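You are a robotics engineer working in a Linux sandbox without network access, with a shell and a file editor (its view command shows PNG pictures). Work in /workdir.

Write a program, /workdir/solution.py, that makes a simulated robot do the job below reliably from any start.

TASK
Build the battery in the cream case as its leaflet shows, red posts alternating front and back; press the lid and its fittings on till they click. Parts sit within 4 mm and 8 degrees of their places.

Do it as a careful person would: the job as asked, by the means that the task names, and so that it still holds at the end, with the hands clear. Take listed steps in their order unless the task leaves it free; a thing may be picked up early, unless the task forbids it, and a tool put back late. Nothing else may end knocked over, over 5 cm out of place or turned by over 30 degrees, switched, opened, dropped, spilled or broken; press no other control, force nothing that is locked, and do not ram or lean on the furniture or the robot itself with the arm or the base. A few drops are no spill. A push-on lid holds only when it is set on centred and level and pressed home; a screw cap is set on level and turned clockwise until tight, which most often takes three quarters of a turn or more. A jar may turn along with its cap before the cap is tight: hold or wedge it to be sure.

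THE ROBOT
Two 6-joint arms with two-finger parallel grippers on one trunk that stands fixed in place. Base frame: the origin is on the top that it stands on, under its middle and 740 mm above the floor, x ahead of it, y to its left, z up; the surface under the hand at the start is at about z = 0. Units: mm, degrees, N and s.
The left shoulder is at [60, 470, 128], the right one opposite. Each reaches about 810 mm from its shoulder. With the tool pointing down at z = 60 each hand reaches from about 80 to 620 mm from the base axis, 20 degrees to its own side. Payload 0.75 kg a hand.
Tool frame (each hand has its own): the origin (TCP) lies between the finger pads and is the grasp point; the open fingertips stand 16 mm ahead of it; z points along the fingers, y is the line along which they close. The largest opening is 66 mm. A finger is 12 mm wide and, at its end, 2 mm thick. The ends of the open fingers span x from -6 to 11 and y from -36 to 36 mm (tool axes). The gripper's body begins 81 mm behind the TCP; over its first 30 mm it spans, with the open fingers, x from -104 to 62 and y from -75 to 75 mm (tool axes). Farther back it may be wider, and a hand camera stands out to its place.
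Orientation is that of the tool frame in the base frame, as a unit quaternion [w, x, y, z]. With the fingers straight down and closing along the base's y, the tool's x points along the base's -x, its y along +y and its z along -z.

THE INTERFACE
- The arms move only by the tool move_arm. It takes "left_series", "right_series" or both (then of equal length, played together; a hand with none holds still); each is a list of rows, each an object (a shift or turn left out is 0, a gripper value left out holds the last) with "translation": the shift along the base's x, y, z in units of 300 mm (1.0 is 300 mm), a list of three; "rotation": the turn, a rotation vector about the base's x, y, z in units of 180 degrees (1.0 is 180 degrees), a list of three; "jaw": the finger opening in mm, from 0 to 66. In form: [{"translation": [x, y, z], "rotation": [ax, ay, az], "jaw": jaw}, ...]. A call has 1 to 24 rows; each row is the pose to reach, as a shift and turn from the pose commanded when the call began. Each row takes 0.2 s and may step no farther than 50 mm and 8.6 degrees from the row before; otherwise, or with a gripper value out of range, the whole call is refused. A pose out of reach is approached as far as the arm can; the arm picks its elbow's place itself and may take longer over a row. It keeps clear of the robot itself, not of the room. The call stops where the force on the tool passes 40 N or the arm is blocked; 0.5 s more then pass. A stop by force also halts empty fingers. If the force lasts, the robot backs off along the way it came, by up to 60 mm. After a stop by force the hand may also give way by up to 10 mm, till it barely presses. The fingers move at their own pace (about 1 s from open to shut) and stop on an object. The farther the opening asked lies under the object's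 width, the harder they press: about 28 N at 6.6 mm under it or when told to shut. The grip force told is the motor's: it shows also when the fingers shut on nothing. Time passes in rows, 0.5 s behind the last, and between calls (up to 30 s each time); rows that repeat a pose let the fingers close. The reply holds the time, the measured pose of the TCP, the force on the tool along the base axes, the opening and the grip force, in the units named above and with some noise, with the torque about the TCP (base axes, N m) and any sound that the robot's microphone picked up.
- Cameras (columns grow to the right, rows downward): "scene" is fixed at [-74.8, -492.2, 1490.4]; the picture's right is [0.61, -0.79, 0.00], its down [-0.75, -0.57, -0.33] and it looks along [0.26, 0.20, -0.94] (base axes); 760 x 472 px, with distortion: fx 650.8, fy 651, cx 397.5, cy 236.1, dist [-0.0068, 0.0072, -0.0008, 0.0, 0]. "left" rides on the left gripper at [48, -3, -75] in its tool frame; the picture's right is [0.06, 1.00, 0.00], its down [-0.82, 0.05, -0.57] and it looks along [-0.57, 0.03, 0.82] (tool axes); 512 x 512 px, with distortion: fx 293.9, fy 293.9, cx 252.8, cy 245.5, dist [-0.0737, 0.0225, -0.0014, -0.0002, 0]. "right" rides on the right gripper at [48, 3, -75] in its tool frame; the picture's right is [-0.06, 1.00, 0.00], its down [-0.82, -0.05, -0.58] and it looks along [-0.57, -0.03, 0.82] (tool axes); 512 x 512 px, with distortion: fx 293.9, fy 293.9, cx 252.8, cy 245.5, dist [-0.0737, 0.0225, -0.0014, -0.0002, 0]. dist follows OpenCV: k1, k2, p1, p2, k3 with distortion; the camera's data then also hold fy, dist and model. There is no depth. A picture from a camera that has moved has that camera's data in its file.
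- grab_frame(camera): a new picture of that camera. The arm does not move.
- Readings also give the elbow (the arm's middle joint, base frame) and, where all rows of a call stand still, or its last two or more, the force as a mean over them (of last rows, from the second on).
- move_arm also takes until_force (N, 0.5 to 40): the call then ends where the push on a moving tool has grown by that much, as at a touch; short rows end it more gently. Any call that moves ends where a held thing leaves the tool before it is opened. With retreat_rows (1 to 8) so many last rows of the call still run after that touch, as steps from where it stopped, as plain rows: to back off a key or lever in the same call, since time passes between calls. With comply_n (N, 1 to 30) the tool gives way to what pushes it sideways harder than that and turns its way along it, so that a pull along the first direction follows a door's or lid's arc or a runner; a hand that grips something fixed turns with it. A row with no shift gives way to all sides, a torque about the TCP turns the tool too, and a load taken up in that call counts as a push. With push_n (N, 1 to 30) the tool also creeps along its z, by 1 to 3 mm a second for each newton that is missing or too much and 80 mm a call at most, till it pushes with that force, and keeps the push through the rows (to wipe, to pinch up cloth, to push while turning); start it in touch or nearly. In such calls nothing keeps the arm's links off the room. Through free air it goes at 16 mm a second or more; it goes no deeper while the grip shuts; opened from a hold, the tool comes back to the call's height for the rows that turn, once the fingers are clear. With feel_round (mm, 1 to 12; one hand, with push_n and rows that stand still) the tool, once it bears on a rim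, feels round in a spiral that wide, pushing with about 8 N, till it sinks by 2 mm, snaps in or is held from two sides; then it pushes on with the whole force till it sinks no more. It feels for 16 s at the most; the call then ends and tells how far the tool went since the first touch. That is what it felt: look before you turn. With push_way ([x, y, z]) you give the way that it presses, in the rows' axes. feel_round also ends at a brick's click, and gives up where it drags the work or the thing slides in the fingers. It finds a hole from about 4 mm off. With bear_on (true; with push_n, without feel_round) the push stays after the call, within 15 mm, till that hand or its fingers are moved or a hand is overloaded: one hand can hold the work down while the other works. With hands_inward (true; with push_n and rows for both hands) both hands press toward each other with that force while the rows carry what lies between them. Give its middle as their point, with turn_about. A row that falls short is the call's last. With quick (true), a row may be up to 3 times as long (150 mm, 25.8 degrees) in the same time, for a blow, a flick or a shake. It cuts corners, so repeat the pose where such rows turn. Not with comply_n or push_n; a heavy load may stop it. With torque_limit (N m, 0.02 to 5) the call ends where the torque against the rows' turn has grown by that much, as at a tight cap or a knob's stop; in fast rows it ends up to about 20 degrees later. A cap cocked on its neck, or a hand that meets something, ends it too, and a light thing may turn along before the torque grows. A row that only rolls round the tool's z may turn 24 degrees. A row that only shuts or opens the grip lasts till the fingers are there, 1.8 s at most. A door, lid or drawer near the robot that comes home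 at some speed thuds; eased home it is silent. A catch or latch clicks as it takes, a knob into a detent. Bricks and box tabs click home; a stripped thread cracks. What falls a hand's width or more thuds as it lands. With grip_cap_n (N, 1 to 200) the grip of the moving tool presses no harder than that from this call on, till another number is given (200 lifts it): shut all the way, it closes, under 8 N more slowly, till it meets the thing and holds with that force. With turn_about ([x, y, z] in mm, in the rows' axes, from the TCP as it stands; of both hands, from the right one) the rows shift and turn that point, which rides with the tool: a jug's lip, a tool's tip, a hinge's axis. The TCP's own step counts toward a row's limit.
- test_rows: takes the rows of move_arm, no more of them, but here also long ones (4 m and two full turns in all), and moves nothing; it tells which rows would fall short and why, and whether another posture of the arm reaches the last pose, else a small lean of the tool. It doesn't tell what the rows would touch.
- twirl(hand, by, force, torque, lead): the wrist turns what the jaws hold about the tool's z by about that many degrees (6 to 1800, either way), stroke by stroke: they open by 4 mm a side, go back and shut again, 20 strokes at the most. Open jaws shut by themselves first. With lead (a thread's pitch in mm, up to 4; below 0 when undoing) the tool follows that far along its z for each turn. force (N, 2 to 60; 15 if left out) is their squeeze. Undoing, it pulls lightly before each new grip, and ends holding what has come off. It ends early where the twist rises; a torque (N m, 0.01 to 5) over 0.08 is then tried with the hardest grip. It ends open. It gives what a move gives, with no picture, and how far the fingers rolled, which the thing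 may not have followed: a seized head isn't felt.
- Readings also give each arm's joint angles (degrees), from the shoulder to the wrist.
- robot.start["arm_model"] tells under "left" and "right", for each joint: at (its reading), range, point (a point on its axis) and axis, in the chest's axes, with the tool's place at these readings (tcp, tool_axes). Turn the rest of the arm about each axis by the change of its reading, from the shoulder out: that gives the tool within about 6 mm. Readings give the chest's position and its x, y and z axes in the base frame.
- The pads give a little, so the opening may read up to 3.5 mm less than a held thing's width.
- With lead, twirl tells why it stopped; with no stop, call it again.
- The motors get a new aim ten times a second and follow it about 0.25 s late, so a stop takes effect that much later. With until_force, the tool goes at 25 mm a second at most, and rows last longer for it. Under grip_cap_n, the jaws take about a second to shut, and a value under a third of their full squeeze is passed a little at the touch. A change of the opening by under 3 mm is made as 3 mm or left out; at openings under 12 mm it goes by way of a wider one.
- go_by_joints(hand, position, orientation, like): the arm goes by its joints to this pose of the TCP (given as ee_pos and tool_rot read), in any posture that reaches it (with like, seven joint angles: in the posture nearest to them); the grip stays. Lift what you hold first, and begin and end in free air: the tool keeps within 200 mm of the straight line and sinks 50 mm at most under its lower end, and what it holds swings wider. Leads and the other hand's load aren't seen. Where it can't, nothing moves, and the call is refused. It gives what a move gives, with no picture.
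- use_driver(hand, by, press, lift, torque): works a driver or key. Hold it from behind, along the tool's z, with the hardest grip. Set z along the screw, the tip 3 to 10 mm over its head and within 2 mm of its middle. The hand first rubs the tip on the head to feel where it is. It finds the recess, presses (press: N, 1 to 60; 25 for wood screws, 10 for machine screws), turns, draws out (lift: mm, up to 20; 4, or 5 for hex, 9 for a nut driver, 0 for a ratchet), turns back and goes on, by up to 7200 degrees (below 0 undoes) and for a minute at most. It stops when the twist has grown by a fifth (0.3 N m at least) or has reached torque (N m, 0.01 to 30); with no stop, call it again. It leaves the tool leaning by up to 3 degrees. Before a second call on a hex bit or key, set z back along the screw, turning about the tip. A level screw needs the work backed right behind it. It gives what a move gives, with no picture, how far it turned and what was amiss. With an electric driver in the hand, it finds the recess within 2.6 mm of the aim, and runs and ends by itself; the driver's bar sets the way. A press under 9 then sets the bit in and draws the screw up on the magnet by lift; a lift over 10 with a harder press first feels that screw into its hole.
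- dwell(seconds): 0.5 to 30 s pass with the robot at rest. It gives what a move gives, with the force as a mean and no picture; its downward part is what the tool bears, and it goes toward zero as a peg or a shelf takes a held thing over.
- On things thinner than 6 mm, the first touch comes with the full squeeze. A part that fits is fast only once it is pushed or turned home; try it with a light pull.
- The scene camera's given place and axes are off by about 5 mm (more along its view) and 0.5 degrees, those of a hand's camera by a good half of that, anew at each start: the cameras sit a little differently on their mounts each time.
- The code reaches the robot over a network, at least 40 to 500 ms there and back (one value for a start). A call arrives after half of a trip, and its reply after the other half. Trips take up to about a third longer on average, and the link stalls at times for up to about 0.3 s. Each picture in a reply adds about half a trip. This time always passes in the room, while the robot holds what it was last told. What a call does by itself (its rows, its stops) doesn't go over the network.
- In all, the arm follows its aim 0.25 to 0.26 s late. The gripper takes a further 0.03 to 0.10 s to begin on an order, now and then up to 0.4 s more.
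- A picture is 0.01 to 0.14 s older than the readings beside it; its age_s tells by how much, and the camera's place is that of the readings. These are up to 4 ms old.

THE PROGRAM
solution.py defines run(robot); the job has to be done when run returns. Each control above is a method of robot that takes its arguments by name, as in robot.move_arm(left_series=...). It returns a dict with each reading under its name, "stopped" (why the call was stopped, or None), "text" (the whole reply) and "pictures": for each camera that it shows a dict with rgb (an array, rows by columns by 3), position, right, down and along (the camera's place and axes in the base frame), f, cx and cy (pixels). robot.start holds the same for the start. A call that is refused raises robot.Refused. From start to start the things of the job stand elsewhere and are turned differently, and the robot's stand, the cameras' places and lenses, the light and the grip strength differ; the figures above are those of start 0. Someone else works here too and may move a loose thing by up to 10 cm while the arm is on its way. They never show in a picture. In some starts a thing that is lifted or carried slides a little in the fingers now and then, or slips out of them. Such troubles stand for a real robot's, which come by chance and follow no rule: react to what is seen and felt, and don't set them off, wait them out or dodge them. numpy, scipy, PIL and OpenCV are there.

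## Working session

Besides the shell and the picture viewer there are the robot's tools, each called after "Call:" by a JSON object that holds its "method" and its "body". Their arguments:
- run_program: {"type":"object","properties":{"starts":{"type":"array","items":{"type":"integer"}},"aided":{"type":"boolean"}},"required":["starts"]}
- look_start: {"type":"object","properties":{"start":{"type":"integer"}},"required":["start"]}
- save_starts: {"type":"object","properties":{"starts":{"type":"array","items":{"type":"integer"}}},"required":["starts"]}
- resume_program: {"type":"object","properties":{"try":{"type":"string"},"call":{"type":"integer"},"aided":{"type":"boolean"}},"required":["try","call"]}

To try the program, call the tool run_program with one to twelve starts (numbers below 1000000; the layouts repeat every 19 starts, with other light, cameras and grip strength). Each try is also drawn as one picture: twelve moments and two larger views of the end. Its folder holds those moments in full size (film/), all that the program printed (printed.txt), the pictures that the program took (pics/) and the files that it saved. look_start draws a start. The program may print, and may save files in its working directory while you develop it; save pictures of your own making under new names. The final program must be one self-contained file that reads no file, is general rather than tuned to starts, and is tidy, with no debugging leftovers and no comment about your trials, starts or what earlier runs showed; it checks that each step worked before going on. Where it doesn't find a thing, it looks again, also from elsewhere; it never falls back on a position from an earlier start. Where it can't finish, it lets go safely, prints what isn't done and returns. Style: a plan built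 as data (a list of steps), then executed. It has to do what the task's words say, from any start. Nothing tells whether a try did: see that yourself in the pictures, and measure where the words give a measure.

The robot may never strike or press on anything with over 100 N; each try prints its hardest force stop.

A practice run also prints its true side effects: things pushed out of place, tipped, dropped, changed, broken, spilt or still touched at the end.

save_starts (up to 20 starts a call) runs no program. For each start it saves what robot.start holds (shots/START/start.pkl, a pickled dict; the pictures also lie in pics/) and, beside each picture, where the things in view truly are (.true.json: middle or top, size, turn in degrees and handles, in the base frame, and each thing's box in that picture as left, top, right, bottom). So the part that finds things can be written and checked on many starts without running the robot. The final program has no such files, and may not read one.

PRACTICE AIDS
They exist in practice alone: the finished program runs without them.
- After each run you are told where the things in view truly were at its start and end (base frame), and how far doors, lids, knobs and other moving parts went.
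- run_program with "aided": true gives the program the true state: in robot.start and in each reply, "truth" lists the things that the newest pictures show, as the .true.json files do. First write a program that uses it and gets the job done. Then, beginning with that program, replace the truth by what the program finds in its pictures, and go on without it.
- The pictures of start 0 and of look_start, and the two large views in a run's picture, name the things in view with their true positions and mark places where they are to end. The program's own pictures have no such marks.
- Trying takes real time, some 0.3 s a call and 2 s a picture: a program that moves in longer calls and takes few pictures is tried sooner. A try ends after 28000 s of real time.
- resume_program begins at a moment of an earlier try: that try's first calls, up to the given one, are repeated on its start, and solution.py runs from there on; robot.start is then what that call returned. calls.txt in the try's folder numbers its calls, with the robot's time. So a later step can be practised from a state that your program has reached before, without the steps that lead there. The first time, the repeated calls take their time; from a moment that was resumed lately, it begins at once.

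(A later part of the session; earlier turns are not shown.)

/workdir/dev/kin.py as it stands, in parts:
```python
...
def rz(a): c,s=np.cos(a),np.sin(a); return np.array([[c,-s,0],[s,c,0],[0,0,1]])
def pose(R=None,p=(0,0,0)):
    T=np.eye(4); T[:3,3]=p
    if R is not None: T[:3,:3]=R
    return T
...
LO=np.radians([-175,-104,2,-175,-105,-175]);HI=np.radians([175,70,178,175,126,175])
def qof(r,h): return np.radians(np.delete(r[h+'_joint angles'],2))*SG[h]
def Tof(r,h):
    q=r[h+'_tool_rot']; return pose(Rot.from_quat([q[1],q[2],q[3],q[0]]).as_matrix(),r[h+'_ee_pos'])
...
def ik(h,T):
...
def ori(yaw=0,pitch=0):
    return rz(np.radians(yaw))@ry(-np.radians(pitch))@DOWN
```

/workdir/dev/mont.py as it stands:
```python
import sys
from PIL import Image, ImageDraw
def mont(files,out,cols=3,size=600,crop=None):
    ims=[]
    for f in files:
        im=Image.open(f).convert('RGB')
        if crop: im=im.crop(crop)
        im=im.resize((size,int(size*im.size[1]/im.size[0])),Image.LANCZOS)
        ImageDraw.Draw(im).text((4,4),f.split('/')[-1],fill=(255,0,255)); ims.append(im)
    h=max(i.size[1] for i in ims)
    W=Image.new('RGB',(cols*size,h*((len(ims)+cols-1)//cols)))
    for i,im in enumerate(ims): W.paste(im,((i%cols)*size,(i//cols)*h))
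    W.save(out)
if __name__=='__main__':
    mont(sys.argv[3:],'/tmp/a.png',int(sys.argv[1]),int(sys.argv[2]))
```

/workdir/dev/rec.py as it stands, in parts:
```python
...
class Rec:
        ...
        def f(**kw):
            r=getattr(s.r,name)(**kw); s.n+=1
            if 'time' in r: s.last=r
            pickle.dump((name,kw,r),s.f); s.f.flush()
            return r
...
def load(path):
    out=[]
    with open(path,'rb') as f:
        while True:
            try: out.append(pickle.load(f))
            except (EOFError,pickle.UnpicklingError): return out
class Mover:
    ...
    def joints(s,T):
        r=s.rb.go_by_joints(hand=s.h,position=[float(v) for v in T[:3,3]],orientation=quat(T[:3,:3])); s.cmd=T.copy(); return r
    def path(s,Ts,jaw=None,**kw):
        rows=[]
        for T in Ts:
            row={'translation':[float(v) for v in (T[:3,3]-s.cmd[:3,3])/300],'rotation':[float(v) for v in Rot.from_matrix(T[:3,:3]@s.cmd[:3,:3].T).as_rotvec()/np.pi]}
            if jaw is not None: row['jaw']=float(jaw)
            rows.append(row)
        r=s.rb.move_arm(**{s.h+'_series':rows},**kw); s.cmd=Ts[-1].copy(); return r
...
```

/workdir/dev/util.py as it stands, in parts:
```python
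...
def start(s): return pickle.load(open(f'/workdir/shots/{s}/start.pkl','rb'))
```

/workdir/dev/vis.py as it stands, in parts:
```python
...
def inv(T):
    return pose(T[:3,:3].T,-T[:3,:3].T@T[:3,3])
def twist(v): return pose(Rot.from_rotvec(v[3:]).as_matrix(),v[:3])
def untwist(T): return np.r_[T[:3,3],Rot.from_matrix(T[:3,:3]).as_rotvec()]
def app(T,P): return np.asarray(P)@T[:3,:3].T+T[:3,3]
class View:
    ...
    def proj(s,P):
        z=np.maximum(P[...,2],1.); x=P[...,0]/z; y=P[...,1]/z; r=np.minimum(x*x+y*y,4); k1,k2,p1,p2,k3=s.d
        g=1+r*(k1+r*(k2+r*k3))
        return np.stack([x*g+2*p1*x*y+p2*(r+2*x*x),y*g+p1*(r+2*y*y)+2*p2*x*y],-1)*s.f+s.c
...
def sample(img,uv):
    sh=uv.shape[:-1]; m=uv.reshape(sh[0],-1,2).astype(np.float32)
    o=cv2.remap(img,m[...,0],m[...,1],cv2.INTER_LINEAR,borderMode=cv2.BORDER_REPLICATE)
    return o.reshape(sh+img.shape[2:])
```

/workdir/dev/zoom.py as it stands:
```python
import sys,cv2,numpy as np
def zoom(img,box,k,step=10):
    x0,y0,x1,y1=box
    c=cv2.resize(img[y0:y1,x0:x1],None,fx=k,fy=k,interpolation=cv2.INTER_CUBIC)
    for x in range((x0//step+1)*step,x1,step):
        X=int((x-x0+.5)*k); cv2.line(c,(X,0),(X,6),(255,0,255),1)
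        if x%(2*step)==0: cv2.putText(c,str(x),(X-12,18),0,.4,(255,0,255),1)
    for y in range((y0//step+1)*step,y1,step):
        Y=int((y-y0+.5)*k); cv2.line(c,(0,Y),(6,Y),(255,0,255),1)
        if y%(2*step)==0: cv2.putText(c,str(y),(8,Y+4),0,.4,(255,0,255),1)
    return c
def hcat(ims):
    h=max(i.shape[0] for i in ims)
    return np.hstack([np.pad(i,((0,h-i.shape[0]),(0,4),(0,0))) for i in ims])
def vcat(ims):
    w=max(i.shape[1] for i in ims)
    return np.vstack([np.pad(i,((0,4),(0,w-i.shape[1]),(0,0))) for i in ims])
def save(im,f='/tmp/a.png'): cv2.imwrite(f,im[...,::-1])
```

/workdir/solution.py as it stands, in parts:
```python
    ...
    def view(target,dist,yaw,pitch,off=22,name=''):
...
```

View /tmp/a.png

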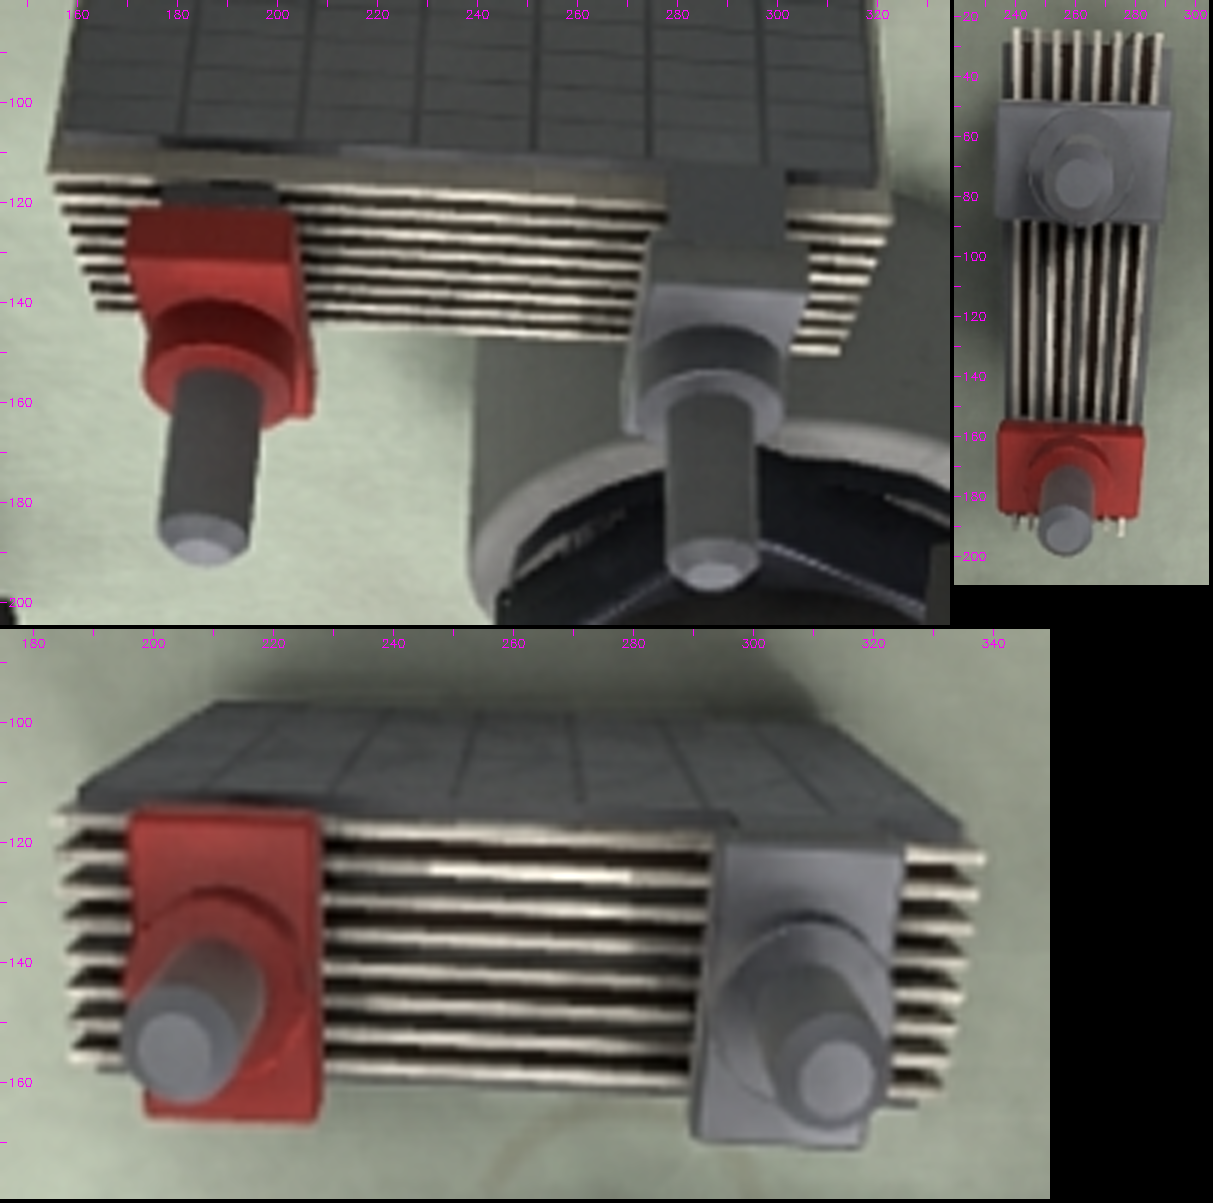

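```bash
cd /workdir/dev; cat >> vis.py <<'EOF'

ANY=(0.,0,0); BRIGHT=(.577,.577,.577); DARK=(-.577,-.577,-.577)
RED=(.816,-.408,-.408); GREEN=(-.408,.816,-.408); BLUE=(-.707,0,.707); YELLOW=(.408,.408,-.816); GREY=(.3,-.81,.51)
class Shape:
    """solids hide; strokes are matched. A stroke point: place, tangent, outward, hue (inside minus outside), weight"""
    def __init__(s): s.boxes=[];s.cyls=[];s.rows=[];s.flanks=[]
    def add(s,P,t,o,hue,w):
        n=len(P); s.rows.append(np.c_[P,np.broadcast_to(t,(n,3)),np.broadcast_to(o,(n,3)),np.broadcast_to(hue,(n,3)),np.full(n,w)])
    def line(s,a,b,out,n,hue=ANY,w=1.):
        a=np.array(a,float);b=np.array(b,float); u=(np.arange(n)[:,None]+1)/(n+1)
        s.add(a+u*(b-a),(b-a)/np.linalg.norm(b-a),out,hue,w)
    def rect(s,x0,x1,y0,y1,z,n,hue=ANY,w=1.):
        for y,o in ((y0,-1),(y1,1)): s.line((x0,y,z),(x1,y,z),(0,o,0),n[0],hue,w)
        for x,o in ((x0,-1),(x1,1)): s.line((x,y0,z),(x,y1,z),(o,0,0),n[1],hue,w)
    def uprights(s,x0,x1,y0,y1,z0,z1,n,hue=ANY,w=1.):
        for x,ox in ((x0,-1),(x1,1)):
            for y,oy in ((y0,-1),(y1,1)): s.line((x,y,z0),(x,y,z1),(ox,oy,0),n,hue,w)
    def ring(s,x,y,z,r,n,hue=ANY,w=1.):
        a=(np.arange(n)+.5)*2*np.pi/n; o=np.c_[np.cos(a),np.sin(a),0*a]
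        s.add(o*r+[x,y,z],np.c_[-o[:,1],o[:,0],0*a],o,hue,w)
    def flank(s,x,y,r,z0,z1,n,hue=ANY,w=1.): s.flanks.append((x,y,r,z0,z1,n,hue,w))
    def box(s,x0,x1,y0,y1,z0,z1): s.boxes.append(((x0,y0,z0),(x1,y1,z1)))
    def cyl(s,x,y,r,z0,z1): s.cyls.append((x,y,r,z0,z1))
    def strokes(s,eye):
        rows=list(s.rows)
        for x,y,r,z0,z1,n,hue,w in s.flanks:
            d=np.hypot(eye[0]-x,eye[1]-y); mid=np.arctan2(eye[1]-y,eye[0]-x); half=np.arccos(min(r/max(d,1e-6),1))
            for a in (mid-half,mid+half):
                o=np.array([np.cos(a),np.sin(a),0]); z=z0+(z1-z0)*(np.arange(n)+1)/(n+1)
                rows.append(np.c_[np.full(n,x+r*o[0]),np.full(n,y+r*o[1]),z,np.tile(np.r_[0,0,1,o,hue,w*(d>1.5*r)],(n,1))])
        return np.vstack(rows)
    def hides(s,eye,P,grow=-.2,reach=1.):
        D=P-eye; D=np.where(np.abs(D)<1e-9,1e-9,D); out=np.zeros(len(P),bool)
        if s.boxes:
            B=np.array(s.boxes,float); a=(B[:,0]-grow-eye)/D[:,None]; b=(B[:,1]+grow-eye)/D[:,None]
            t0=np.minimum(a,b).max(2); t1=np.maximum(a,b).min(2); out|=((t0<t1)&(t0<reach)&(t1>0)).any(1)
        if s.cyls:
            C=np.array(s.cyls,float); e=eye[:2]-C[:,:2]; A=(D[:,:2]**2).sum(1)[:,None]; Bq=D[:,:2]@e.T
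            disc=Bq*Bq-A*((e*e).sum(1)-(C[:,2]+grow)**2); rt=np.sqrt(np.maximum(disc,0))
            a=(C[:,3]-grow-eye[2])/D[:,2:]; b=(C[:,4]+grow-eye[2])/D[:,2:]
            t0=np.maximum((-Bq-rt)/A,np.minimum(a,b)); t1=np.minimum((-Bq+rt)/A,np.maximum(a,b))
            out|=((disc>0)&(t0<t1)&(t0<reach)&(t1>0)).any(1)
        return out
def outline(view,shape,T,others=(),mask=None,full=False):
    eye=inv(T)[:3,3]; S=shape.strokes(eye); P=app(T,S[:,:3]); uv=view.proj(P)
    t=view.proj(P+.1*S[:,3:6]@T[:3,:3].T)-uv; ln=np.linalg.norm(t,axis=1)+1e-9; n=np.c_[t[:,1],-t[:,0]]/ln[:,None]
    o=((view.proj(P+.1*S[:,6:9]@T[:3,:3].T)-uv)*n).sum(1); n*=np.where(o<0,-1,1)[:,None]
    ok=(P[:,2]>20)&(uv>3).all(1)&(uv<[view.w-4,view.h-4]).all(1)&(S[:,12]>0)&(ln*P[:,2]/view.f[0]>.02)
    ok&=~shape.hides(eye,S[:,:3])
    for sh,To in others:
        Ti=inv(To); ok&=~sh.hides(Ti[:3,3],app(Ti,P),grow=1.)
    if mask is not None:
        i=np.clip(uv.round().astype(int),0,[view.w-1,view.h-1]); ok&=~mask[i[:,1],i[:,0]]
    hue=S[:,9:12].copy()
    coloured=np.abs(hue.sum(1))<.1
    inner=shape.hides(eye,S[:,:3]+.7*S[:,6:9]+0,grow=0,reach=9.)
    if full: return S,uv,n,hue,ok
    return S[ok],uv[ok],n[ok],hue[ok]
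def profiles(view,uv,n,hue,L,step=.5):
    d=np.arange(-L-1,L+1+step/2,step); t=np.c_[-n[:,1],n[:,0]]
    pts=uv[:,None]+d[None,:,None]*n[:,None]
    I=sum(sample(view.img,pts+k*t[:,None]) for k in (-1.,0,1.))/3
    I=cv2.GaussianBlur(I,(7,1),.6/step)
    k=int(round(1/step)); G=(I[:,:-2*k]-I[:,2*k:])/2; lum=I[:,k:-k].mean(2)
    free=~hue.any(1); g=np.where(free[:,None],np.linalg.norm(G,axis=2),(G*hue[:,None]).sum(2))
    return d[k:-k],g,lum
def nearest(view,uv,n,hue,L,sig):
    d,g,lum=profiles(view,uv,n,hue,L)
    c=g[:,1:-1]; rel=c/(lum[:,1:-1]+30); peak=(c>=g[:,:-2])&(c>g[:,2:])&(rel>.012)
    q=np.where(peak,rel/(rel+.05)*np.exp(-.5*(d[1:-1]/sig)**2),0); j=q.argmax(1); i=np.arange(len(j))
    a,b,c=g[i,j],g[i,j+1],g[i,j+2]
    off=d[j+1]+.25*(a-c)/np.minimum(a-2*b+c,-1e-6)
    r=np.maximum(rel[i,j],0); return off,np.where(q[i,j]>0,r/(r+.03),0)
def jac(view,S,n,T):
    P=app(T,S[:,:3]); uv=view.proj(P)
    g=np.stack([((view.proj(P+.01*T[:3,k])-uv)*n).sum(1)/.01 for k in range(3)],1)
    return np.c_[g,np.cross(S[:,:3],g)]
def refine(view,shape,T,T0=None,cov=None,others=(),mask=None,sigs=(4,3,2,1.5,1,1)):
    info=np.linalg.inv(cov) if cov is not None else np.eye(6)*1e-3
    if T0 is None: T0=T
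    for sig in sigs:
        S,uv,n,hue=outline(view,shape,T,others,mask)
        if len(S)<6: return T,0,None
        off,w=nearest(view,uv,n,hue,int(2*sig+1),sig); J=jac(view,S,n,T); e=untwist(inv(T0)@T); x=np.zeros(6)
        for it in range(3):
            W=w*S[:,12]/(1+((off-J@x)/(.6*sig))**2)**2
            H=J.T@(W[:,None]*J)+info; x=np.linalg.solve(H,J.T@(W*off)-info@e)
        T=T@twist(x)
    return T,float((S[:,12]*w*(np.abs(off-J@x)<1)).sum()/S[:,12].sum()),np.linalg.inv(H)
def search(view,shape,T,cov,others=(),mask=None,n=1500):
    rng=np.random.default_rng(0)
    S,uv,nr,hue=outline(view,shape,T,others,mask)
    if len(S)<6: return T
    k=rng.permutation(len(S))[:160]; S,nr,hue=S[k],nr[k],hue[k]; free=~hue.any(1)
    C=np.linalg.cholesky(cov); mean=np.zeros(6); A=np.eye(6)
    for blur in (3,2,1.5,1):
        I=cv2.GaussianBlur(view.img,(0,0),blur); nrm=blur/(I.mean(2,keepdims=True)+30)/8
        gx=cv2.Sobel(I,-1,1,0)*nrm; gy=cv2.Sobel(I,-1,0,1)*nrm
        Z=mean+rng.standard_normal((n,6))@A.T; Z[0]=mean; X=Z@C.T
        P=np.einsum('kij,nj->kni',Rot.from_rotvec(X[:,3:]).as_matrix(),S[:,:3])+X[:,None,:3]
        u=view.proj(app(T,P)); a=sample(gx,u); b=sample(gy,u)
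        gn=a*nr[:,:1]+b*nr[:,1:]; gt=np.linalg.norm(b*nr[:,:1]-a*nr[:,1:],axis=2)
        g=np.where(free,np.linalg.norm(gn,axis=2)-gt,(gn*hue).sum(2)-.3*gt); g=np.maximum(g,0)
        sc=(g/(g+.06))@S[:,12]/S[:,12].sum()-.004*(Z*Z).sum(1)
        top=Z[np.argsort(-sc)[:15]]; mean=top[:3].mean(0); D=top-mean
        A=np.linalg.cholesky(D.T@D/len(D)*.6+A@A.T*.03+1e-6*np.eye(6))
    return T@twist(C@top[0])
def draw(view,shape,T,k=3,others=(),mask=None,pad=15):
    S,uv,n,hue=outline(view,shape,T,others,mask)
    if len(S)==0: return view.rgb.copy()
    lo=np.maximum(uv.min(0)-pad,0).astype(int); hi=np.minimum(uv.max(0)+pad,[view.w,view.h]).astype(int)
    im=cv2.resize(view.rgb[lo[1]:hi[1],lo[0]:hi[0]],None,fx=k,fy=k,interpolation=cv2.INTER_CUBIC)
    off,w=nearest(view,uv,n,hue,3,1)
    for u,o,ww in zip(uv,off,w):
        p=((u-lo+.5)*k-.5)*16; cv2.circle(im,(int(p[0]),int(p[1])),18,(0,255,0) if ww>0 and abs(o)<1 else (255,0,255),-1,cv2.LINE_AA,4)
    return im
EOF
cat > geo.py <<'EOF'
from vis import *
from rec import load
from zoom import *
np.set_printoptions(precision=2,suppress=True,linewidth=170)
def fingers(view):
    g=cv2.GaussianBlur(view.img,(0,0),1.5); m=((g.max(2)<75)&(g.max(2)-g.min(2)<14)).astype(np.uint8); m[:180]=0
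    return cv2.dilate(m,np.ones((7,7)))>0
def case(L=171,W=82,pitch=28,dv=2.4,wall=2.5,H=92):
    s=Shape(); s.rect(-L/2,L/2,-W/2,W/2,H,(40,20),BRIGHT); s.box(-L/2,L/2,-W/2,W/2,0,H)
    for i in range(6):
        x=(i-2.5)*pitch; s.rect(x-pitch/2+dv/2,x+pitch/2-dv/2,-W/2+wall,W/2-wall,H,(6,16),DARK)
    s.rect(-L/2,L/2,-W/2,W/2,0,(20,10)); s.uprights(-L/2,L/2,-W/2,W/2,0,H,10)
    return s
def lid(L=178,W=89,H=25,top=39,rl=172,ry0=-8,ry1=18,hy=5,hr=5,pitch=28,ty=-24,tr=13,th=10,ex=14,ey=-26,er=8.5,eh=5,ez=33,tx=70):
    s=Shape(); s.box(-L/2,L/2,-W/2,W/2,0,H); s.box(-rl/2,rl/2,ry0,ry1,0,top); s.cyl(ex,ey,er,0,ez)
    s.rect(-L/2,L/2,-W/2,W/2,H,(30,15)); s.rect(-L/2,L/2,-W/2,W/2,0,(30,15)); s.rect(-rl/2,rl/2,ry0,ry1,top,(30,6)); s.uprights(-L/2,L/2,-W/2,W/2,0,H,5)
    for i in range(6): s.ring((i-2.5)*pitch,hy,top,hr,16,DARK)
    s.ring(-tx,ty,H+.3,tr,24,RED); s.ring(tx,ty,H+.3,tr,24,tuple(-np.array(BLUE))); s.ring(-tx,ty,H+.3,th,20,tuple(-np.array(RED)))
    s.ring(ex,ey,ez,er,20); s.ring(ex,ey,ez,eh,16,DARK)
    return s
def pack(T=23,pw=71.5,ph=74,sw=74,sh=77,st=20,py=24,bw=15,bt=22,b0=79,b1=85,cr=7,c1=89,pr=4,p1=102.5,tr=2.6,sgn=1):
    s=Shape(); s.box(-T/2,T/2,-pw/2,pw/2,0,ph); s.box(-st/2,st/2,-sw/2,sw/2,0,sh)
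    s.uprights(-T/2,T/2,-pw/2,pw/2,0,ph,12); s.rect(-T/2,T/2,-pw/2,pw/2,0,(5,14))
    for x,o in ((-st/2,-1),(st/2,1)): s.line((x,-14,sh),(x,14,sh),(o,0,0),10,BRIGHT)
    for y,hue in ((sgn*py,RED),(-sgn*py,ANY)):
        s.box(-bt/2,bt/2,y-bw/2,y+bw/2,b0,b1); s.cyl(0,y,cr,b1,c1); s.cyl(0,y,pr,c1,p1)
        s.rect(-bt/2,bt/2,y-bw/2,y+bw/2,b1,(8,6)); s.rect(-bt/2,bt/2,y-bw/2,y+bw/2,b0,(8,6),hue)
        s.ring(0,y,c1,cr,16); s.ring(0,y,p1,pr,14); s.ring(0,y,104,tr,10,BRIGHT); s.flank(0,y,pr,c1,p1,6)
    return s
def link(L=46,W=17,H=10,hp=28,hr=5):
    s=Shape(); s.box(-L/2,L/2,-W/2,W/2,0,H); s.rect(-L/2,L/2,-W/2,W/2,H,(16,7)); s.rect(-L/2,L/2,-W/2,W/2,0,(16,7)); s.uprights(-L/2,L/2,-W/2,W/2,0,H,3)
    for x in (-hp/2,hp/2): s.ring(x,0,H,hr,24,DARK)
    return s
def calib(fn,dims,free,obs,iters=8):
    # obs: list of [view,T]
    dims=dict(dims); nf=len(free)
    for sig in (3,3,2,2,1.5,1.5,1,1,1,1)[:iters+2]:
        N=nf+6*len(obs); H=np.eye(N)*1e-3; b=np.zeros(N); sh=fn(**dims); shs=[fn(**{**dims,k:dims[k]+.01}) for k in free]
        for i,(v,T) in enumerate(obs):
            S,uv,n,hue,ok=outline(v,sh,T,mask=v.mask,full=True); eye=inv(T)[:3,3]
            Jd=np.stack([((v.proj(app(T,s2.strokes(eye)[:,:3]))-uv)*n).sum(1)/.01 for s2 in shs],1)[ok]
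            S,uv,n,hue=S[ok],uv[ok],n[ok],hue[ok]; off,w=nearest(v,uv,n,hue,int(2*sig+1),sig)
            J=np.zeros((len(S),N)); J[:,:nf]=Jd; J[:,nf+6*i:nf+6*i+6]=jac(v,S,n,T); W=w/(1+(off/(.7*sig))**2)**2
            H+=J.T@(W[:,None]*J); b+=J.T@(W*off)
        x=np.linalg.solve(H+np.diag([2.]*nf+[0]*(N-nf)),b)
        for j,k in enumerate(free): dims[k]+=x[j]
        for i,o in enumerate(obs): o[1]=o[1]@twist(x[nf+6*i:nf+6*i+6])
    sd=np.sqrt(np.diag(np.linalg.inv(H)))[:nf]*.4
    print({k:(round(dims[k],2),round(s,2)) for k,s in zip(free,sd)}); return dims
def defaults(fn):
    import inspect; return {k:p.default for k,p in inspect.signature(fn).parameters.items()}
def world(x,y,yaw,z=0): return pose(rz(np.radians(yaw)),[x,y,z])
def camcov(T,t,r):
    # camera error about the TCP, as seen in the object's frame
    Ti=inv(T); c=app(Ti,[0,-5,89.]); K=np.array([[0,-c[2],c[1]],[c[2],0,-c[0]],[-c[1],c[0],0]])
    A=np.block([[np.eye(3),K],[np.zeros((3,3)),np.eye(3)]]); return A@np.diag([t*t]*3+[np.radians(r)**2]*3)@A.T
EOF
cat > g1.py <<'EOF'
from geo import *
L=load('../runs/004_start14/log.pkl')
def V(i):
    v=View(L[i][2]['pictures']['right']); v.mask=fingers(v); v.read=L[i-1][2]; return v
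def init(sh,W,ids):
    obs=[]
    for i in ids:
        v=V(i); T0=inv(v.T)@W; c=camcov(T0,5,3); T=search(v,sh,T0,c,mask=v.mask,n=4000); T,sc,_=refine(v,sh,T,T0,c,mask=v.mask); obs.append([v,T]); 
    return obs
def report(sh,W,obs,k=1.5):
    for v,T in obs:
        Tt=Tof(v.read,'right'); C=inv(Tt)@v.T; true=W@inv(T)@inv(C)
        print(np.degrees(qof(v.read,'right')).round(0),'dp',true[:3,3]-Tt[:3,3],'drot',np.degrees(Rot.from_matrix(true[:3,:3]@Tt[:3,:3].T).as_rotvec()),round(refine(v,sh,T,mask=v.mask,sigs=(1,))[1],2))
    ims=[draw(v,sh,T,k,mask=v.mask) for v,T in obs]; return vcat([hcat(ims[:3]),hcat(ims[3:6])] if len(ims)>3 else [hcat(ims)])
if __name__=='__main__':
    W=world(257,-99,-93); obs=init(case(),W,[6,10,14,18,22,26,30])
    d=calib(case,defaults(case),['L','W','dv','wall','H'],obs); report(case(**d),W,obs)
    W=world(433,-110,-90); obs=init(lid(),W,[54,58,62,66,70])
    d=calib(lid,defaults(lid),[k for k in defaults(lid) if k!='pitch'],obs); a=report(lid(**d),W,obs,1.3)
    W=world(101,-72,121); obs=init(pack(sgn=-1),W,[34,38,42,46,50])
    d=calib(pack,{**defaults(pack),'sgn':-1},[k for k in defaults(pack) if k not in('sw','sgn')],obs); b=report(pack(**d),W,obs,2.3)
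    save(vcat([a,b]))
EOF
time python3 g1.py
```

```text
{'L': (np.float64(170.6), np.float64(0.05)), 'W': (np.float64(81.64), np.float64(0.03)), 'dv': (np.float64(2.89), np.float64(0.01)), 'wall': (np.float64(2.72), np.float64(0.02)), 'H': (np.float64(91.56), np.float64(0.51))}
[61. 13. 82.  0. 86. 60.] dp [-1.24  5.55  3.89] drot [-1.96 -2.2   5.19] 0.88
[ 81.   5. 100. -31.  74.  89.] dp [-3.17  9.47  5.49] drot [-2.79 -2.59  4.98] 0.9
[ 62.  14.  80.  -0.  87. -28.] dp [-1.86 -4.48  3.88] drot [-1.86 -2.64  5.15] 0.9
[ 49.  -7. 114.  24.  54. -52.] dp [-4.41 -7.25 -2.36] drot [-2.28 -3.78  5.53] 0.92
[  63.   12.   83.    0.   86. -117.] dp [ 8.79 -4.82  4.38] drot [-1.74 -2.41  5.21] 0.87
[  55.   20.   72.   12.   97. -125.] dp [ 8.58 -5.47  0.95] drot [-1.18 -2.31  5.03] 0.88
[ 62.  12.  84.   0.  86. 152.] dp [8.45 5.42 3.74] drot [-1.78 -2.47  5.34] 0.89
{'L': (np.float64(177.57), np.float64(0.25)), 'W': (np.float64(88.62), np.float64(0.14)), 'H': (np.float64(25.47), np.float64(0.39)), 'top': (np.float64(37.28), np.float64(0.41)), 'rl': (np.float64(170.28), np.float64(0.2)), 'ry0': (np.float64(-8.16), np.float64(0.11)), 'ry1': (np.float64(16.18), np.float64(0.12)), 'hy': (np.float64(7.01), np.float64(0.11)), 'hr': (np.float64(3.92), np.float64(0.03)), 'ty': (np.float64(-21.76), np.float64(0.07)), 'tr': (np.float64(13.41), np.float64(0.04)), 'th': (np.float64(9.31), np.float64(0.07)), 'ex': (np.float64(13.87), np.float64(0.07)), 'ey': (np.float64(-25.94), np.float64(0.1)), 'er': (np.float64(8.43), np.float64(0.05)), 'eh': (np.float64(5.05), np.float64(0.06)), 'ez': (np.float64(32.46), np.float64(0.44)), 'tx': (np.float64(69.88), np.float64(0.09))}
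[43. 37. 54.  0. 91. 43.] dp [3.34 5.16 4.62] drot [-1.94  2.03  5.16] 0.37
[ 50.  24.  77. -12.  71.  53.] dp [1.69 6.23 4.62] drot [-3.21  0.6   5.26] 0.36
[ 44.  38.  53.  -0.  91. -46.] dp [-3.57 -3.53  2.3 ] drot [-2.61 -1.71  4.92] 0.53
[ 32.  20.  86.  23.  64. -66.] dp [ 3.34 -5.86 -3.85] drot [-2.87  2.04  5.57] 0.39
[43. 19. 84.  0. 63. -2.] dp [-6.69  0.52  0.54] drot [-3.17 -2.53  5.4 ] 0.57
{'T': (np.float64(23.6), np.float64(0.4)), 'pw': (np.float64(69.99), np.float64(0.38)), 'ph': (np.float64(74.0), np.float64(12.65)), 'sh': (np.float64(76.9), np.float64(0.21)), 'st': (np.float64(19.91), np.float64(0.17)), 'py': (np.float64(22.91), np.float64(0.18)), 'bw': (np.float64(15.12), np.float64(0.13)), 'bt': (np.float64(22.35), np.float64(0.19)), 'b0': (np.float64(79.48), np.float64(0.21)), 'b1': (np.float64(84.73), np.float64(0.18)), 'cr': (np.float64(6.64), np.float64(0.06)), 'c1': (np.float64(88.62), np.float64(0.16)), 'pr': (np.float64(3.88), np.float64(0.04)), 'p1': (np.float64(102.82), np.float64(0.14)), 'tr': (np.float64(2.39), np.float64(0.04))}
[82. 11. 92.  0. 77. 51.] dp [-1.34  4.34  5.96] drot [-2.61  0.02  5.31] 0.5
[ 99.   1. 111. -32.  61.  82.] dp [-3.02  7.06  3.2 ] drot [-0.41 -3.65  5.35] 0.59
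[ 86.  13.  90.  -0.  78. -36.] dp [ 0.17 -5.53  1.33] drot [-0.73 -3.28  4.08] 0.46
[ 66.  -5. 123.  46.  48. -83.] dp [-9.01  1.32 -5.22] drot [-4.89 -4.41 -2.77] 0.45
[ 87.  -9. 122.  -9.  38.  16.] dp [-5.57 -1.72  5.69] drot [-2.64 -3.08  4.03] 0.55
real	0m12.940s
user	0m19.089s
sys	0m0.811s
```

View /tmp/a.png

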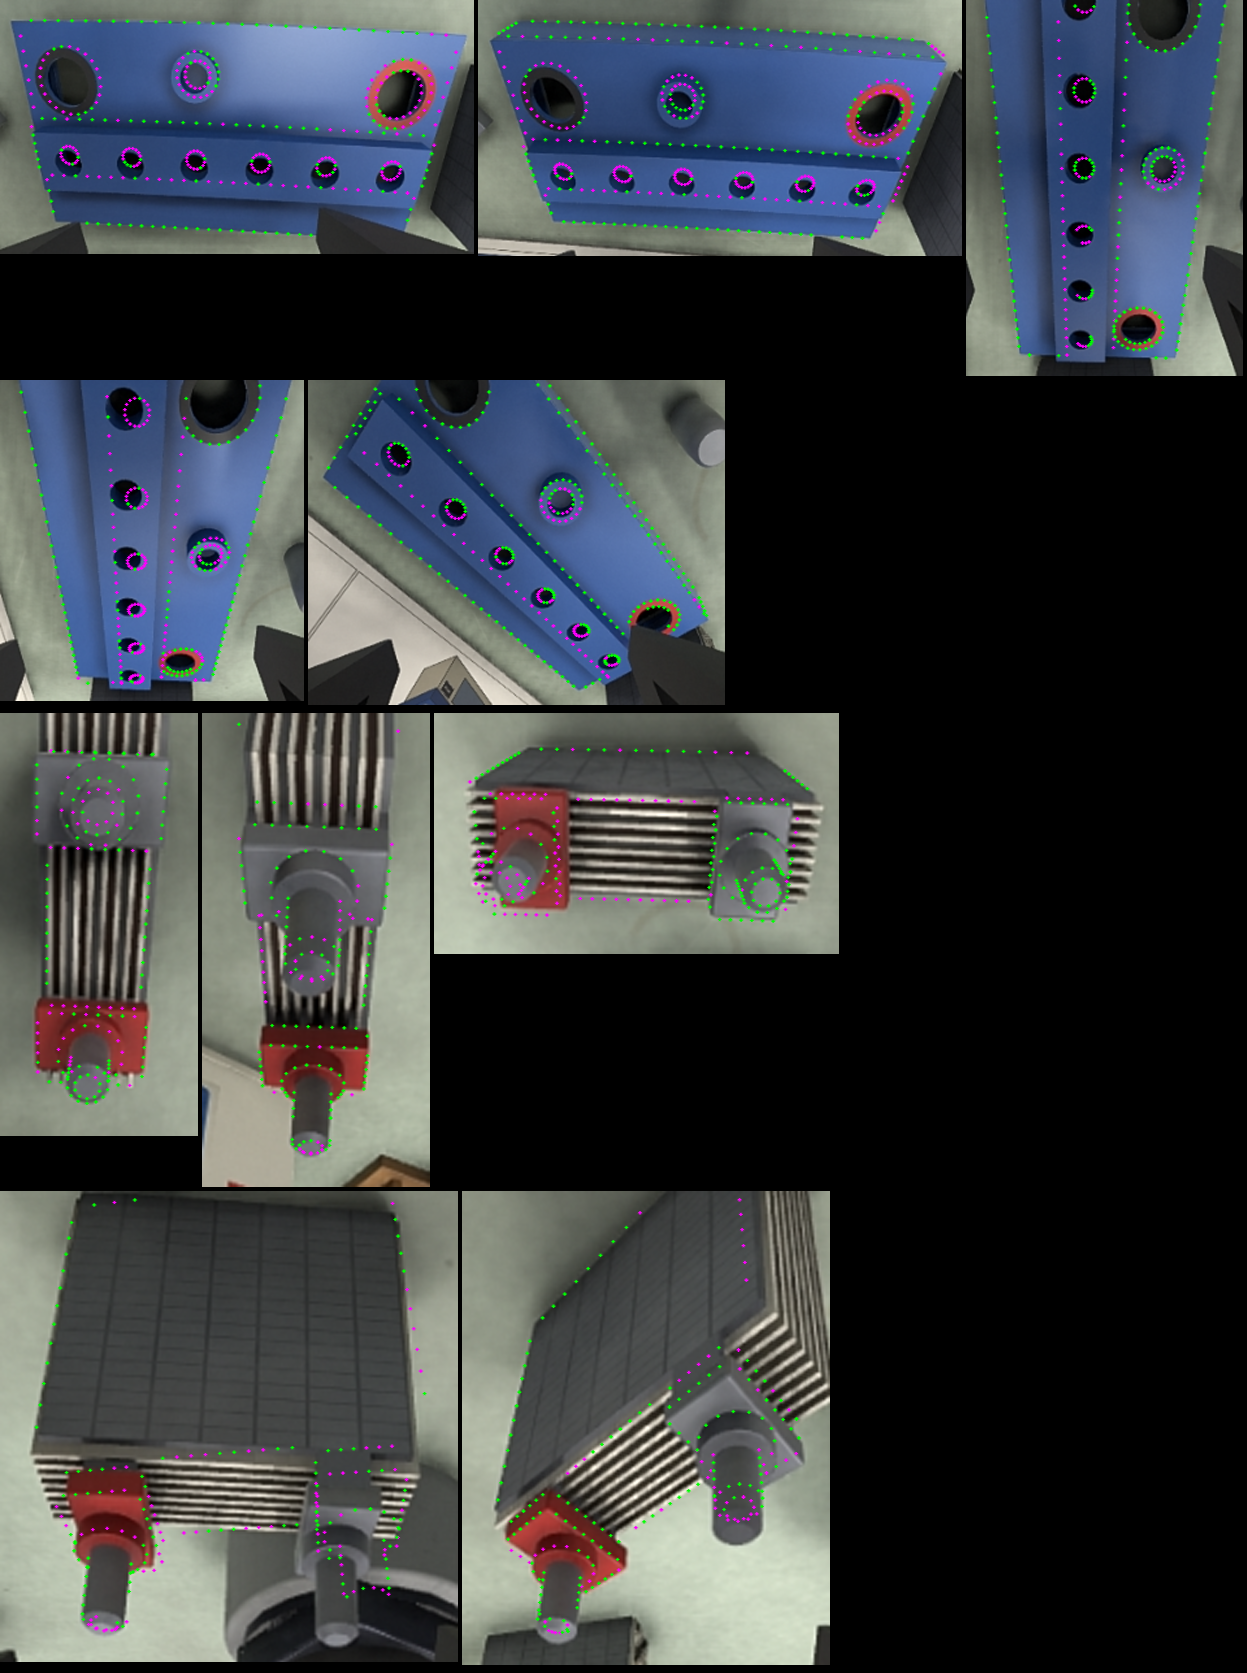

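```bash
cd /workdir
cat > solution.py <<'EOF'
import sys; sys.path.insert(0,'/workdir/dev')
from rec import *
np.set_printoptions(precision=2,suppress=True,linewidth=170)
def run(robot):
    rb=Rec(robot); L=Mover(rb,'left'); M=Mover(rb,'right')
    c=[t for t in robot.start['truth'] if 'case' in t['name']][0]; C=np.array(c['centre'])+[0,0,46]
    L.joints(pose(ori(-20),[300,400,300])); M.joints(pose(ori(0),[280,-300,300]))
    rng=np.random.default_rng(1)
    for A,n in ((M,36),(L,14)):
        k=0
        while k<n:
            R=ori(rng.uniform(-180,180),0); R=Rot.from_rotvec(np.r_[rng.normal(0,.15,2),0]).as_matrix()@R
            a=np.radians(rng.uniform(10,38)); ax=R@np.array([-np.sin(a),rng.uniform(-.15,.15),np.cos(a)])
            T=pose(R,C-rng.uniform(170,330)*ax-R@np.array([48,3,-75.]))
            q=ik(A.h,T)
            if q is None or (q<LO+.1).any() or (q>HI-.1).any() or q[2]<0.45 or T[2,3]<165 or T[0,3]>440 or np.hypot(T[0,3],T[1,3])<170: continue
            if A is M and T[1,3]>0: continue
            try: A.joints(T)
            except robot.Refused as e: continue
            k+=1; rb.grab_frame(camera=A.h)
            if k%6==0:
                for d in ([10,0,0],[0,0,0],[0,10,0],[0,0,0],[0,0,10],[0,0,0]):
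                    A.line(pose(T[:3,:3],T[:3,3]+d)); rb.grab_frame(camera=A.h)
        A.joints(pose(ori(0),[300,400 if A is L else -400,250]))
        for w in (50,35,20,0,66):
            A.line(A.cmd,jaw=w); rb.grab_frame(camera=A.h)
    # left gripper seen from the right hand
    M.joints(pose(ori(90,60),[280,-130,300]))
    for yaw in (0,-45,-90,-135,-179):
        L.joints(pose(ori(yaw),[280,110,260])); rb.grab_frame(camera='right')
    L.line(L.cmd,jaw=20); rb.grab_frame(camera='right')
    L.joints(pose(ori(-90),[280,110,260])); rb.grab_frame(camera='right')
EOF
```

```text
(no output)
```

Call:
{"method": "run_program", "body": {"starts": [6,9,14], "aided": true}}

```text
start 6: the program ran to its end; ended at 227 s after 235 calls; force stops 0; side effects: none; picture: runs/005_start6/film.png
truly, at the start (base frame, mm): empty battery case middle [262.0, -135.0, 46.0], turned -92.0 degrees; plate pack middle [459.0, 145.0, 52.0], turned 10.0 degrees; plate pack middle [167.0, 89.0, 52.0], turned -35.0 degrees; plate pack middle [140.0, -181.0, 52.0], turned -164.0 degrees; plate pack middle [161.0, 242.0, 52.0], turned 59.0 degrees; plate pack middle [480.0, 51.0, 52.0], turned -162.0 degrees; plate pack middle [241.0, 13.0, 52.0], turned 97.0 degrees; cell link middle [385.0, -261.0, 5.0], turned 160.0 degrees; cell link middle [352.0, -324.0, 5.0], turned 16.0 degrees; cell link middle [58.0, -191.0, 5.0], turned -30.0 degrees; cell link middle [170.0, 7.0, 5.0], turned -100.0 degrees; cell link middle [206.0, -532.0, 5.0], turned -11.0 degrees; terminal pillar middle [228.0, -285.0, 20.0], turned 47.0 degrees; terminal pillar middle [185.0, -471.0, 20.0], turned -9.0 degrees; blue battery lid middle [460.0, -120.0, 20.0], turned -93.0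 degrees; yellow vent strip middle [142.0, -60.0, 10.0], turned -21.0 degrees
truly, at the end (base frame, mm): empty battery case middle [262.0, -135.0, 46.0], turned -92.0 degrees; plate pack middle [459.0, 145.0, 52.0], turned 10.0 degrees; plate pack middle [167.0, 89.0, 52.0], turned -35.0 degrees; plate pack middle [140.0, -181.0, 52.0], turned -164.0 degrees; plate pack middle [161.0, 242.0, 52.0], turned 59.0 degrees; plate pack middle [480.0, 51.0, 52.0], turned -162.0 degrees; plate pack middle [241.0, 13.0, 52.0], turned 97.0 degrees; cell link middle [385.0, -261.0, 5.0], turned 160.0 degrees; cell link middle [352.0, -324.0, 5.0], turned 16.0 degrees; cell link middle [58.0, -191.0, 5.0], turned -30.0 degrees; cell link middle [170.0, 7.0, 5.0], turned -100.0 degrees; cell link middle [206.0, -532.0, 5.0], turned -11.0 degrees; terminal pillar middle [228.0, -285.0, 20.0], turned 47.0 degrees; terminal pillar middle [185.0, -471.0, 20.0], turned -9.0 degrees; blue battery lid middle [460.0, -120.0, 20.0], turned -93.0 degrees; yellow vent strip middle [142.0, -60.0, 10.0], turned -21.0 degrees

start 9: the program ran to its end; ended at 245 s after 235 calls; force stops 0; side effects: none; picture: runs/005_start9/film.png
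truly, at the start (base frame, mm): empty battery case middle [273.0, -110.0, 46.0], turned -90.0 degrees; plate pack middle [106.0, 186.0, 52.0], turned -139.0 degrees; plate pack middle [181.0, 112.0, 56.0], turned 102.0 degrees; plate pack middle [232.0, 242.0, 52.0], turned -80.0 degrees; plate pack middle [396.0, 249.0, 56.0], turned -179.0 degrees; plate pack middle [453.0, 170.0, 52.0], turned -174.0 degrees; plate pack middle [175.0, -56.0, 52.0], turned -47.0 degrees; cell link middle [371.0, -309.0, 5.0], turned -118.0 degrees; cell link middle [259.0, -420.0, 5.0], turned -89.0 degrees; cell link middle [449.0, -393.0, 5.0], turned 8.0 degrees; cell link middle [231.0, -516.0, 5.0], turned 41.0 degrees; terminal pillar middle [449.0, -327.0, 20.0], turned 87.0 degrees; terminal pillar middle [200.0, -351.0, 20.0], turned 155.0 degrees; blue battery lid middle [411.0, -115.0, 20.0], turned 85.0 degrees; yellow vent strip middle [283.0, -267.0, 10.0], turned -136.0 degrees; yellow vent strip middle [156.0, -266.0, 10.0], turned -97.0 degrees
truly, at the end (base frame, mm): empty battery case middle [273.0, -110.0, 46.0], turned -90.0 degrees; plate pack middle [106.0, 186.0, 52.0], turned -139.0 degrees; plate pack middle [181.0, 112.0, 56.0], turned 102.0 degrees; plate pack middle [232.0, 242.0, 52.0], turned -80.0 degrees; plate pack middle [396.0, 249.0, 56.0], turned -179.0 degrees; plate pack middle [453.0, 170.0, 52.0], turned -174.0 degrees; plate pack middle [175.0, -56.0, 52.0], turned -47.0 degrees; cell link middle [259.0, -420.0, 5.0], turned -89.0 degrees; cell link middle [449.0, -393.0, 5.0], turned 8.0 degrees; cell link middle [231.0, -516.0, 5.0], turned 41.0 degrees; terminal pillar middle [449.0, -327.0, 20.0], turned 87.0 degrees; terminal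 pillar middle [200.0, -351.0, 20.0], turned 155.0 degrees; blue battery lid middle [411.0, -115.0, 20.0], turned 85.0 degrees; yellow vent strip middle [283.0, -267.0, 10.0], turned -136.0 degrees; yellow vent strip middle [156.0, -266.0, 10.0], turned -97.0 degrees; green charge eye middle [159.0, -175.0, 10.0], turned 85.0 degrees

start 14: the program ran to its end; ended at 187 s after 235 calls; force stops 0; side effects: none; picture: runs/005_start14/film.png
truly, at the start (base frame, mm): empty battery case middle [257.0, -99.0, 46.0], turned -93.0 degrees; plate pack middle [282.0, 201.0, 60.0], turned -88.0 degrees; plate pack middle [172.0, 82.0, 52.0], turned 95.0 degrees; plate pack middle [101.0, -72.0, 52.0], turned 121.0 degrees; plate pack middle [159.0, 272.0, 52.0], turned 175.0 degrees; plate pack middle [124.0, 172.0, 52.0], turned 166.0 degrees; plate pack middle [434.0, 11.0, 52.0], turned -86.0 degrees; cell link middle [363.0, -438.0, 5.0], turned -72.0 degrees; cell link middle [439.0, -251.0, 5.0], turned -56.0 degrees; cell link middle [248.0, -454.0, 5.0], turned -48.0 degrees; cell link middle [455.0, -393.0, 5.0], turned -134.0 degrees; cell link middle [370.0, -286.0, 5.0], turned -88.0 degrees; terminal pillar middle [352.0, -104.0, 20.0], turned -125.0 degrees; terminal pillar middle [221.0, -393.0, 20.0], turned -169.0 degrees; blue battery lid middle [433.0, -110.0, 20.0], turned -90.0 degrees; yellow vent strip middle [106.0, -174.0, 10.0], turned 163.0 degrees
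truly, at the end (base frame, mm): empty battery case middle [257.0, -99.0, 46.0], turned -93.0 degrees; plate pack middle [282.0, 201.0, 60.0], turned -88.0 degrees; plate pack middle [172.0, 82.0, 52.0], turned 95.0 degrees; plate pack middle [101.0, -72.0, 52.0], turned 121.0 degrees; plate pack middle [159.0, 272.0, 52.0], turned 175.0 degrees; plate pack middle [124.0, 172.0, 52.0], turned 166.0 degrees; plate pack middle [434.0, 11.0, 52.0], turned -86.0 degrees; cell link middle [363.0, -438.0, 5.0], turned -72.0 degrees; cell link middle [248.0, -454.0, 5.0], turned -48.0 degrees; cell link middle [455.0, -393.0, 5.0], turned -134.0 degrees; cell link middle [370.0, -286.0, 5.0], turned -88.0 degrees; terminal pillar middle [352.0, -104.0, 20.0], turned -125.0 degrees; terminal pillar middle [221.0, -393.0, 20.0], turned -169.0 degrees; blue battery lid middle [433.0, -110.0, 20.0], turned -90.0 degrees; yellow vent strip middle [106.0, -174.0, 10.0], turned 163.0 degrees; yellow vent strip middle [233.0, -296.0, 10.0], turned 98.0 degrees
```

```bash
cd /workdir/dev; ls -la --time-style=full-iso ../runs/005_start*/log.pkl ../runs/005_start*/solution.py; cat > g2.py <<'EOF'
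from geo import *
import pickle,sys
CASE=case(170.6,81.64,28,2.89,2.72,92)
out={}
for s,W in ((6,world(262,-135,-92)),(9,world(273,-110,-90)),(14,world(257,-99,-93))):
    L=load(f'../runs/005_start{s}/log.pkl'); rows=[]; prev={'left':None,'right':None}
    for i,(n,k,r) in enumerate(L):
        if n!='grab_frame': continue
        h=k['camera']; rd=L[i-1][2]
        if L[i-1][0]=='move_arm' and 'jaw' in L[i-1][1][list(L[i-1][1])[0]][0]: continue
        if i>len(L)-17: continue
        v=View(r['pictures'][h]); m=fingers(v); T0=inv(v.T)@W; c=camcov(T0,6,3.5)
        best=None
        for tr in range(3):
            T=search(v,CASE,T0,c*(1+.5*tr),mask=m,n=3000+tr*2000); T,sc,cv=refine(v,CASE,T,T0,c,mask=m)
            if best is None or sc>best[1]: best=T,sc,cv
            if sc>.75: break
        T,sc,cv=best
        rows.append(dict(i=i,h=h,q=qof(rd,h),T=T,sc=sc,cov=cv,Tt=Tof(rd,h),C=inv(Tof(rd,h))@v.T,qp=qof(L[i-3][2],h) if 'time' in L[i-3][2] else qof(L[i-2][2],h),call=L[i-1][0],n=len(outline(v,CASE,T,mask=m)[0])))
    out[s]=(W,rows); print(s,np.round([r['sc'] for r in rows],2))
pickle.dump(out,open('g2.pkl','wb'))
EOF
time python3 g2.py
```

```text
-rw-r--r-- 1 agent agent 93906136 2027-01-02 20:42:07.360059273 +0000 ../runs/005_start14/log.pkl
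-rw-r--r-- 1 agent agent     1773 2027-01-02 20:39:16.636384763 +0000 ../runs/005_start14/solution.py
-rw-r--r-- 1 agent agent 93906601 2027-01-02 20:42:25.360060134 +0000 ../runs/005_start6/log.pkl
-rw-r--r-- 1 agent agent     1773 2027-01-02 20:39:16.837231412 +0000 ../runs/005_start6/solution.py
-rw-r--r-- 1 agent agent 93907697 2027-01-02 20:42:34.960060592 +0000 ../runs/005_start9/log.pkl
-rw-r--r-- 1 agent agent     1773 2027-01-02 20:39:16.740235607 +0000 ../runs/005_start9/solution.py
6 [0.9  0.86 0.88 0.91 0.91 0.91 0.91 0.91 0.91 0.9  0.91 0.9  0.88 0.88 0.91 0.91 0.91 0.9  0.89 0.89 0.88 0.89 0.89 0.89 0.9  0.88 0.91 0.9  0.89 0.9  0.9  0.9  0.9
 0.9  0.9  0.9  0.88 0.86 0.91 0.88 0.91 0.89 0.9  0.9  0.9  0.89 0.89 0.9  0.86 0.74 0.89 0.91 0.88 0.9  0.89 0.9  0.9  0.89 0.52 0.89 0.86 0.92 0.86 0.88 0.91 0.9
 0.9  0.9  0.9  0.91 0.9  0.91 0.89 0.8  0.89 0.88 0.86 0.88 0.89 0.88 0.88 0.89 0.88 0.89 0.84 0.86 0.83 0.88 0.86 0.88 0.88 0.88 0.88 0.89 0.71 0.88 0.86 0.89]
9 [0.89 0.88 0.83 0.78 0.89 0.88 0.9  0.88 0.88 0.88 0.85 0.86 0.84 0.88 0.88 0.89 0.85 0.86 0.88 0.87 0.86 0.86 0.86 0.87 0.8  0.9  0.9  0.87 0.87 0.82 0.8  0.81 0.8
 0.82 0.81 0.82 0.83 0.89 0.84 0.84 0.83 0.89 0.88 0.87 0.82 0.86 0.82 0.86 0.87 0.86 0.54 0.81 0.89 0.83 0.83 0.83 0.42 0.83 0.83 0.81 0.9  0.81 0.88 0.88 0.89 0.85
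 0.81 0.84 0.84 0.84 0.84 0.84 0.85 0.68 0.83 0.88 0.87 0.86 0.85 0.86 0.84 0.86 0.85 0.86 0.83 0.81 0.84 0.85 0.86 0.82 0.81 0.82 0.83 0.82 0.82 0.82 0.84 0.75]
14 [0.91 0.8  0.87 0.9  0.9  0.91 0.9  0.91 0.9  0.91 0.9  0.91 0.89 0.89 0.9  0.91 0.88 0.9  0.9  0.9  0.89 0.9  0.9  0.9  0.84 0.91 0.89 0.9  0.89 0.92 0.91 0.91 0.92
 0.91 0.91 0.91 0.85 0.9  0.88 0.91 0.9  0.88 0.85 0.88 0.88 0.87 0.87 0.88 0.9  0.89 0.89 0.88 0.86 0.93 0.89 0.92 0.92 0.93 0.93 0.93 0.86 0.92 0.91 0.9  0.9  0.91
 0.91 0.91 0.91 0.91 0.9  0.91 0.81 0.83 0.78 0.64 0.87 0.85 0.84 0.84 0.85 0.85 0.84 0.85 0.84 0.84 0.79 0.82 0.82 0.83 0.81 0.82 0.81 0.82 0.83 0.82 0.8  0.84]
real	2m46.673s
user	4m31.383s
sys	0m7.318s
```

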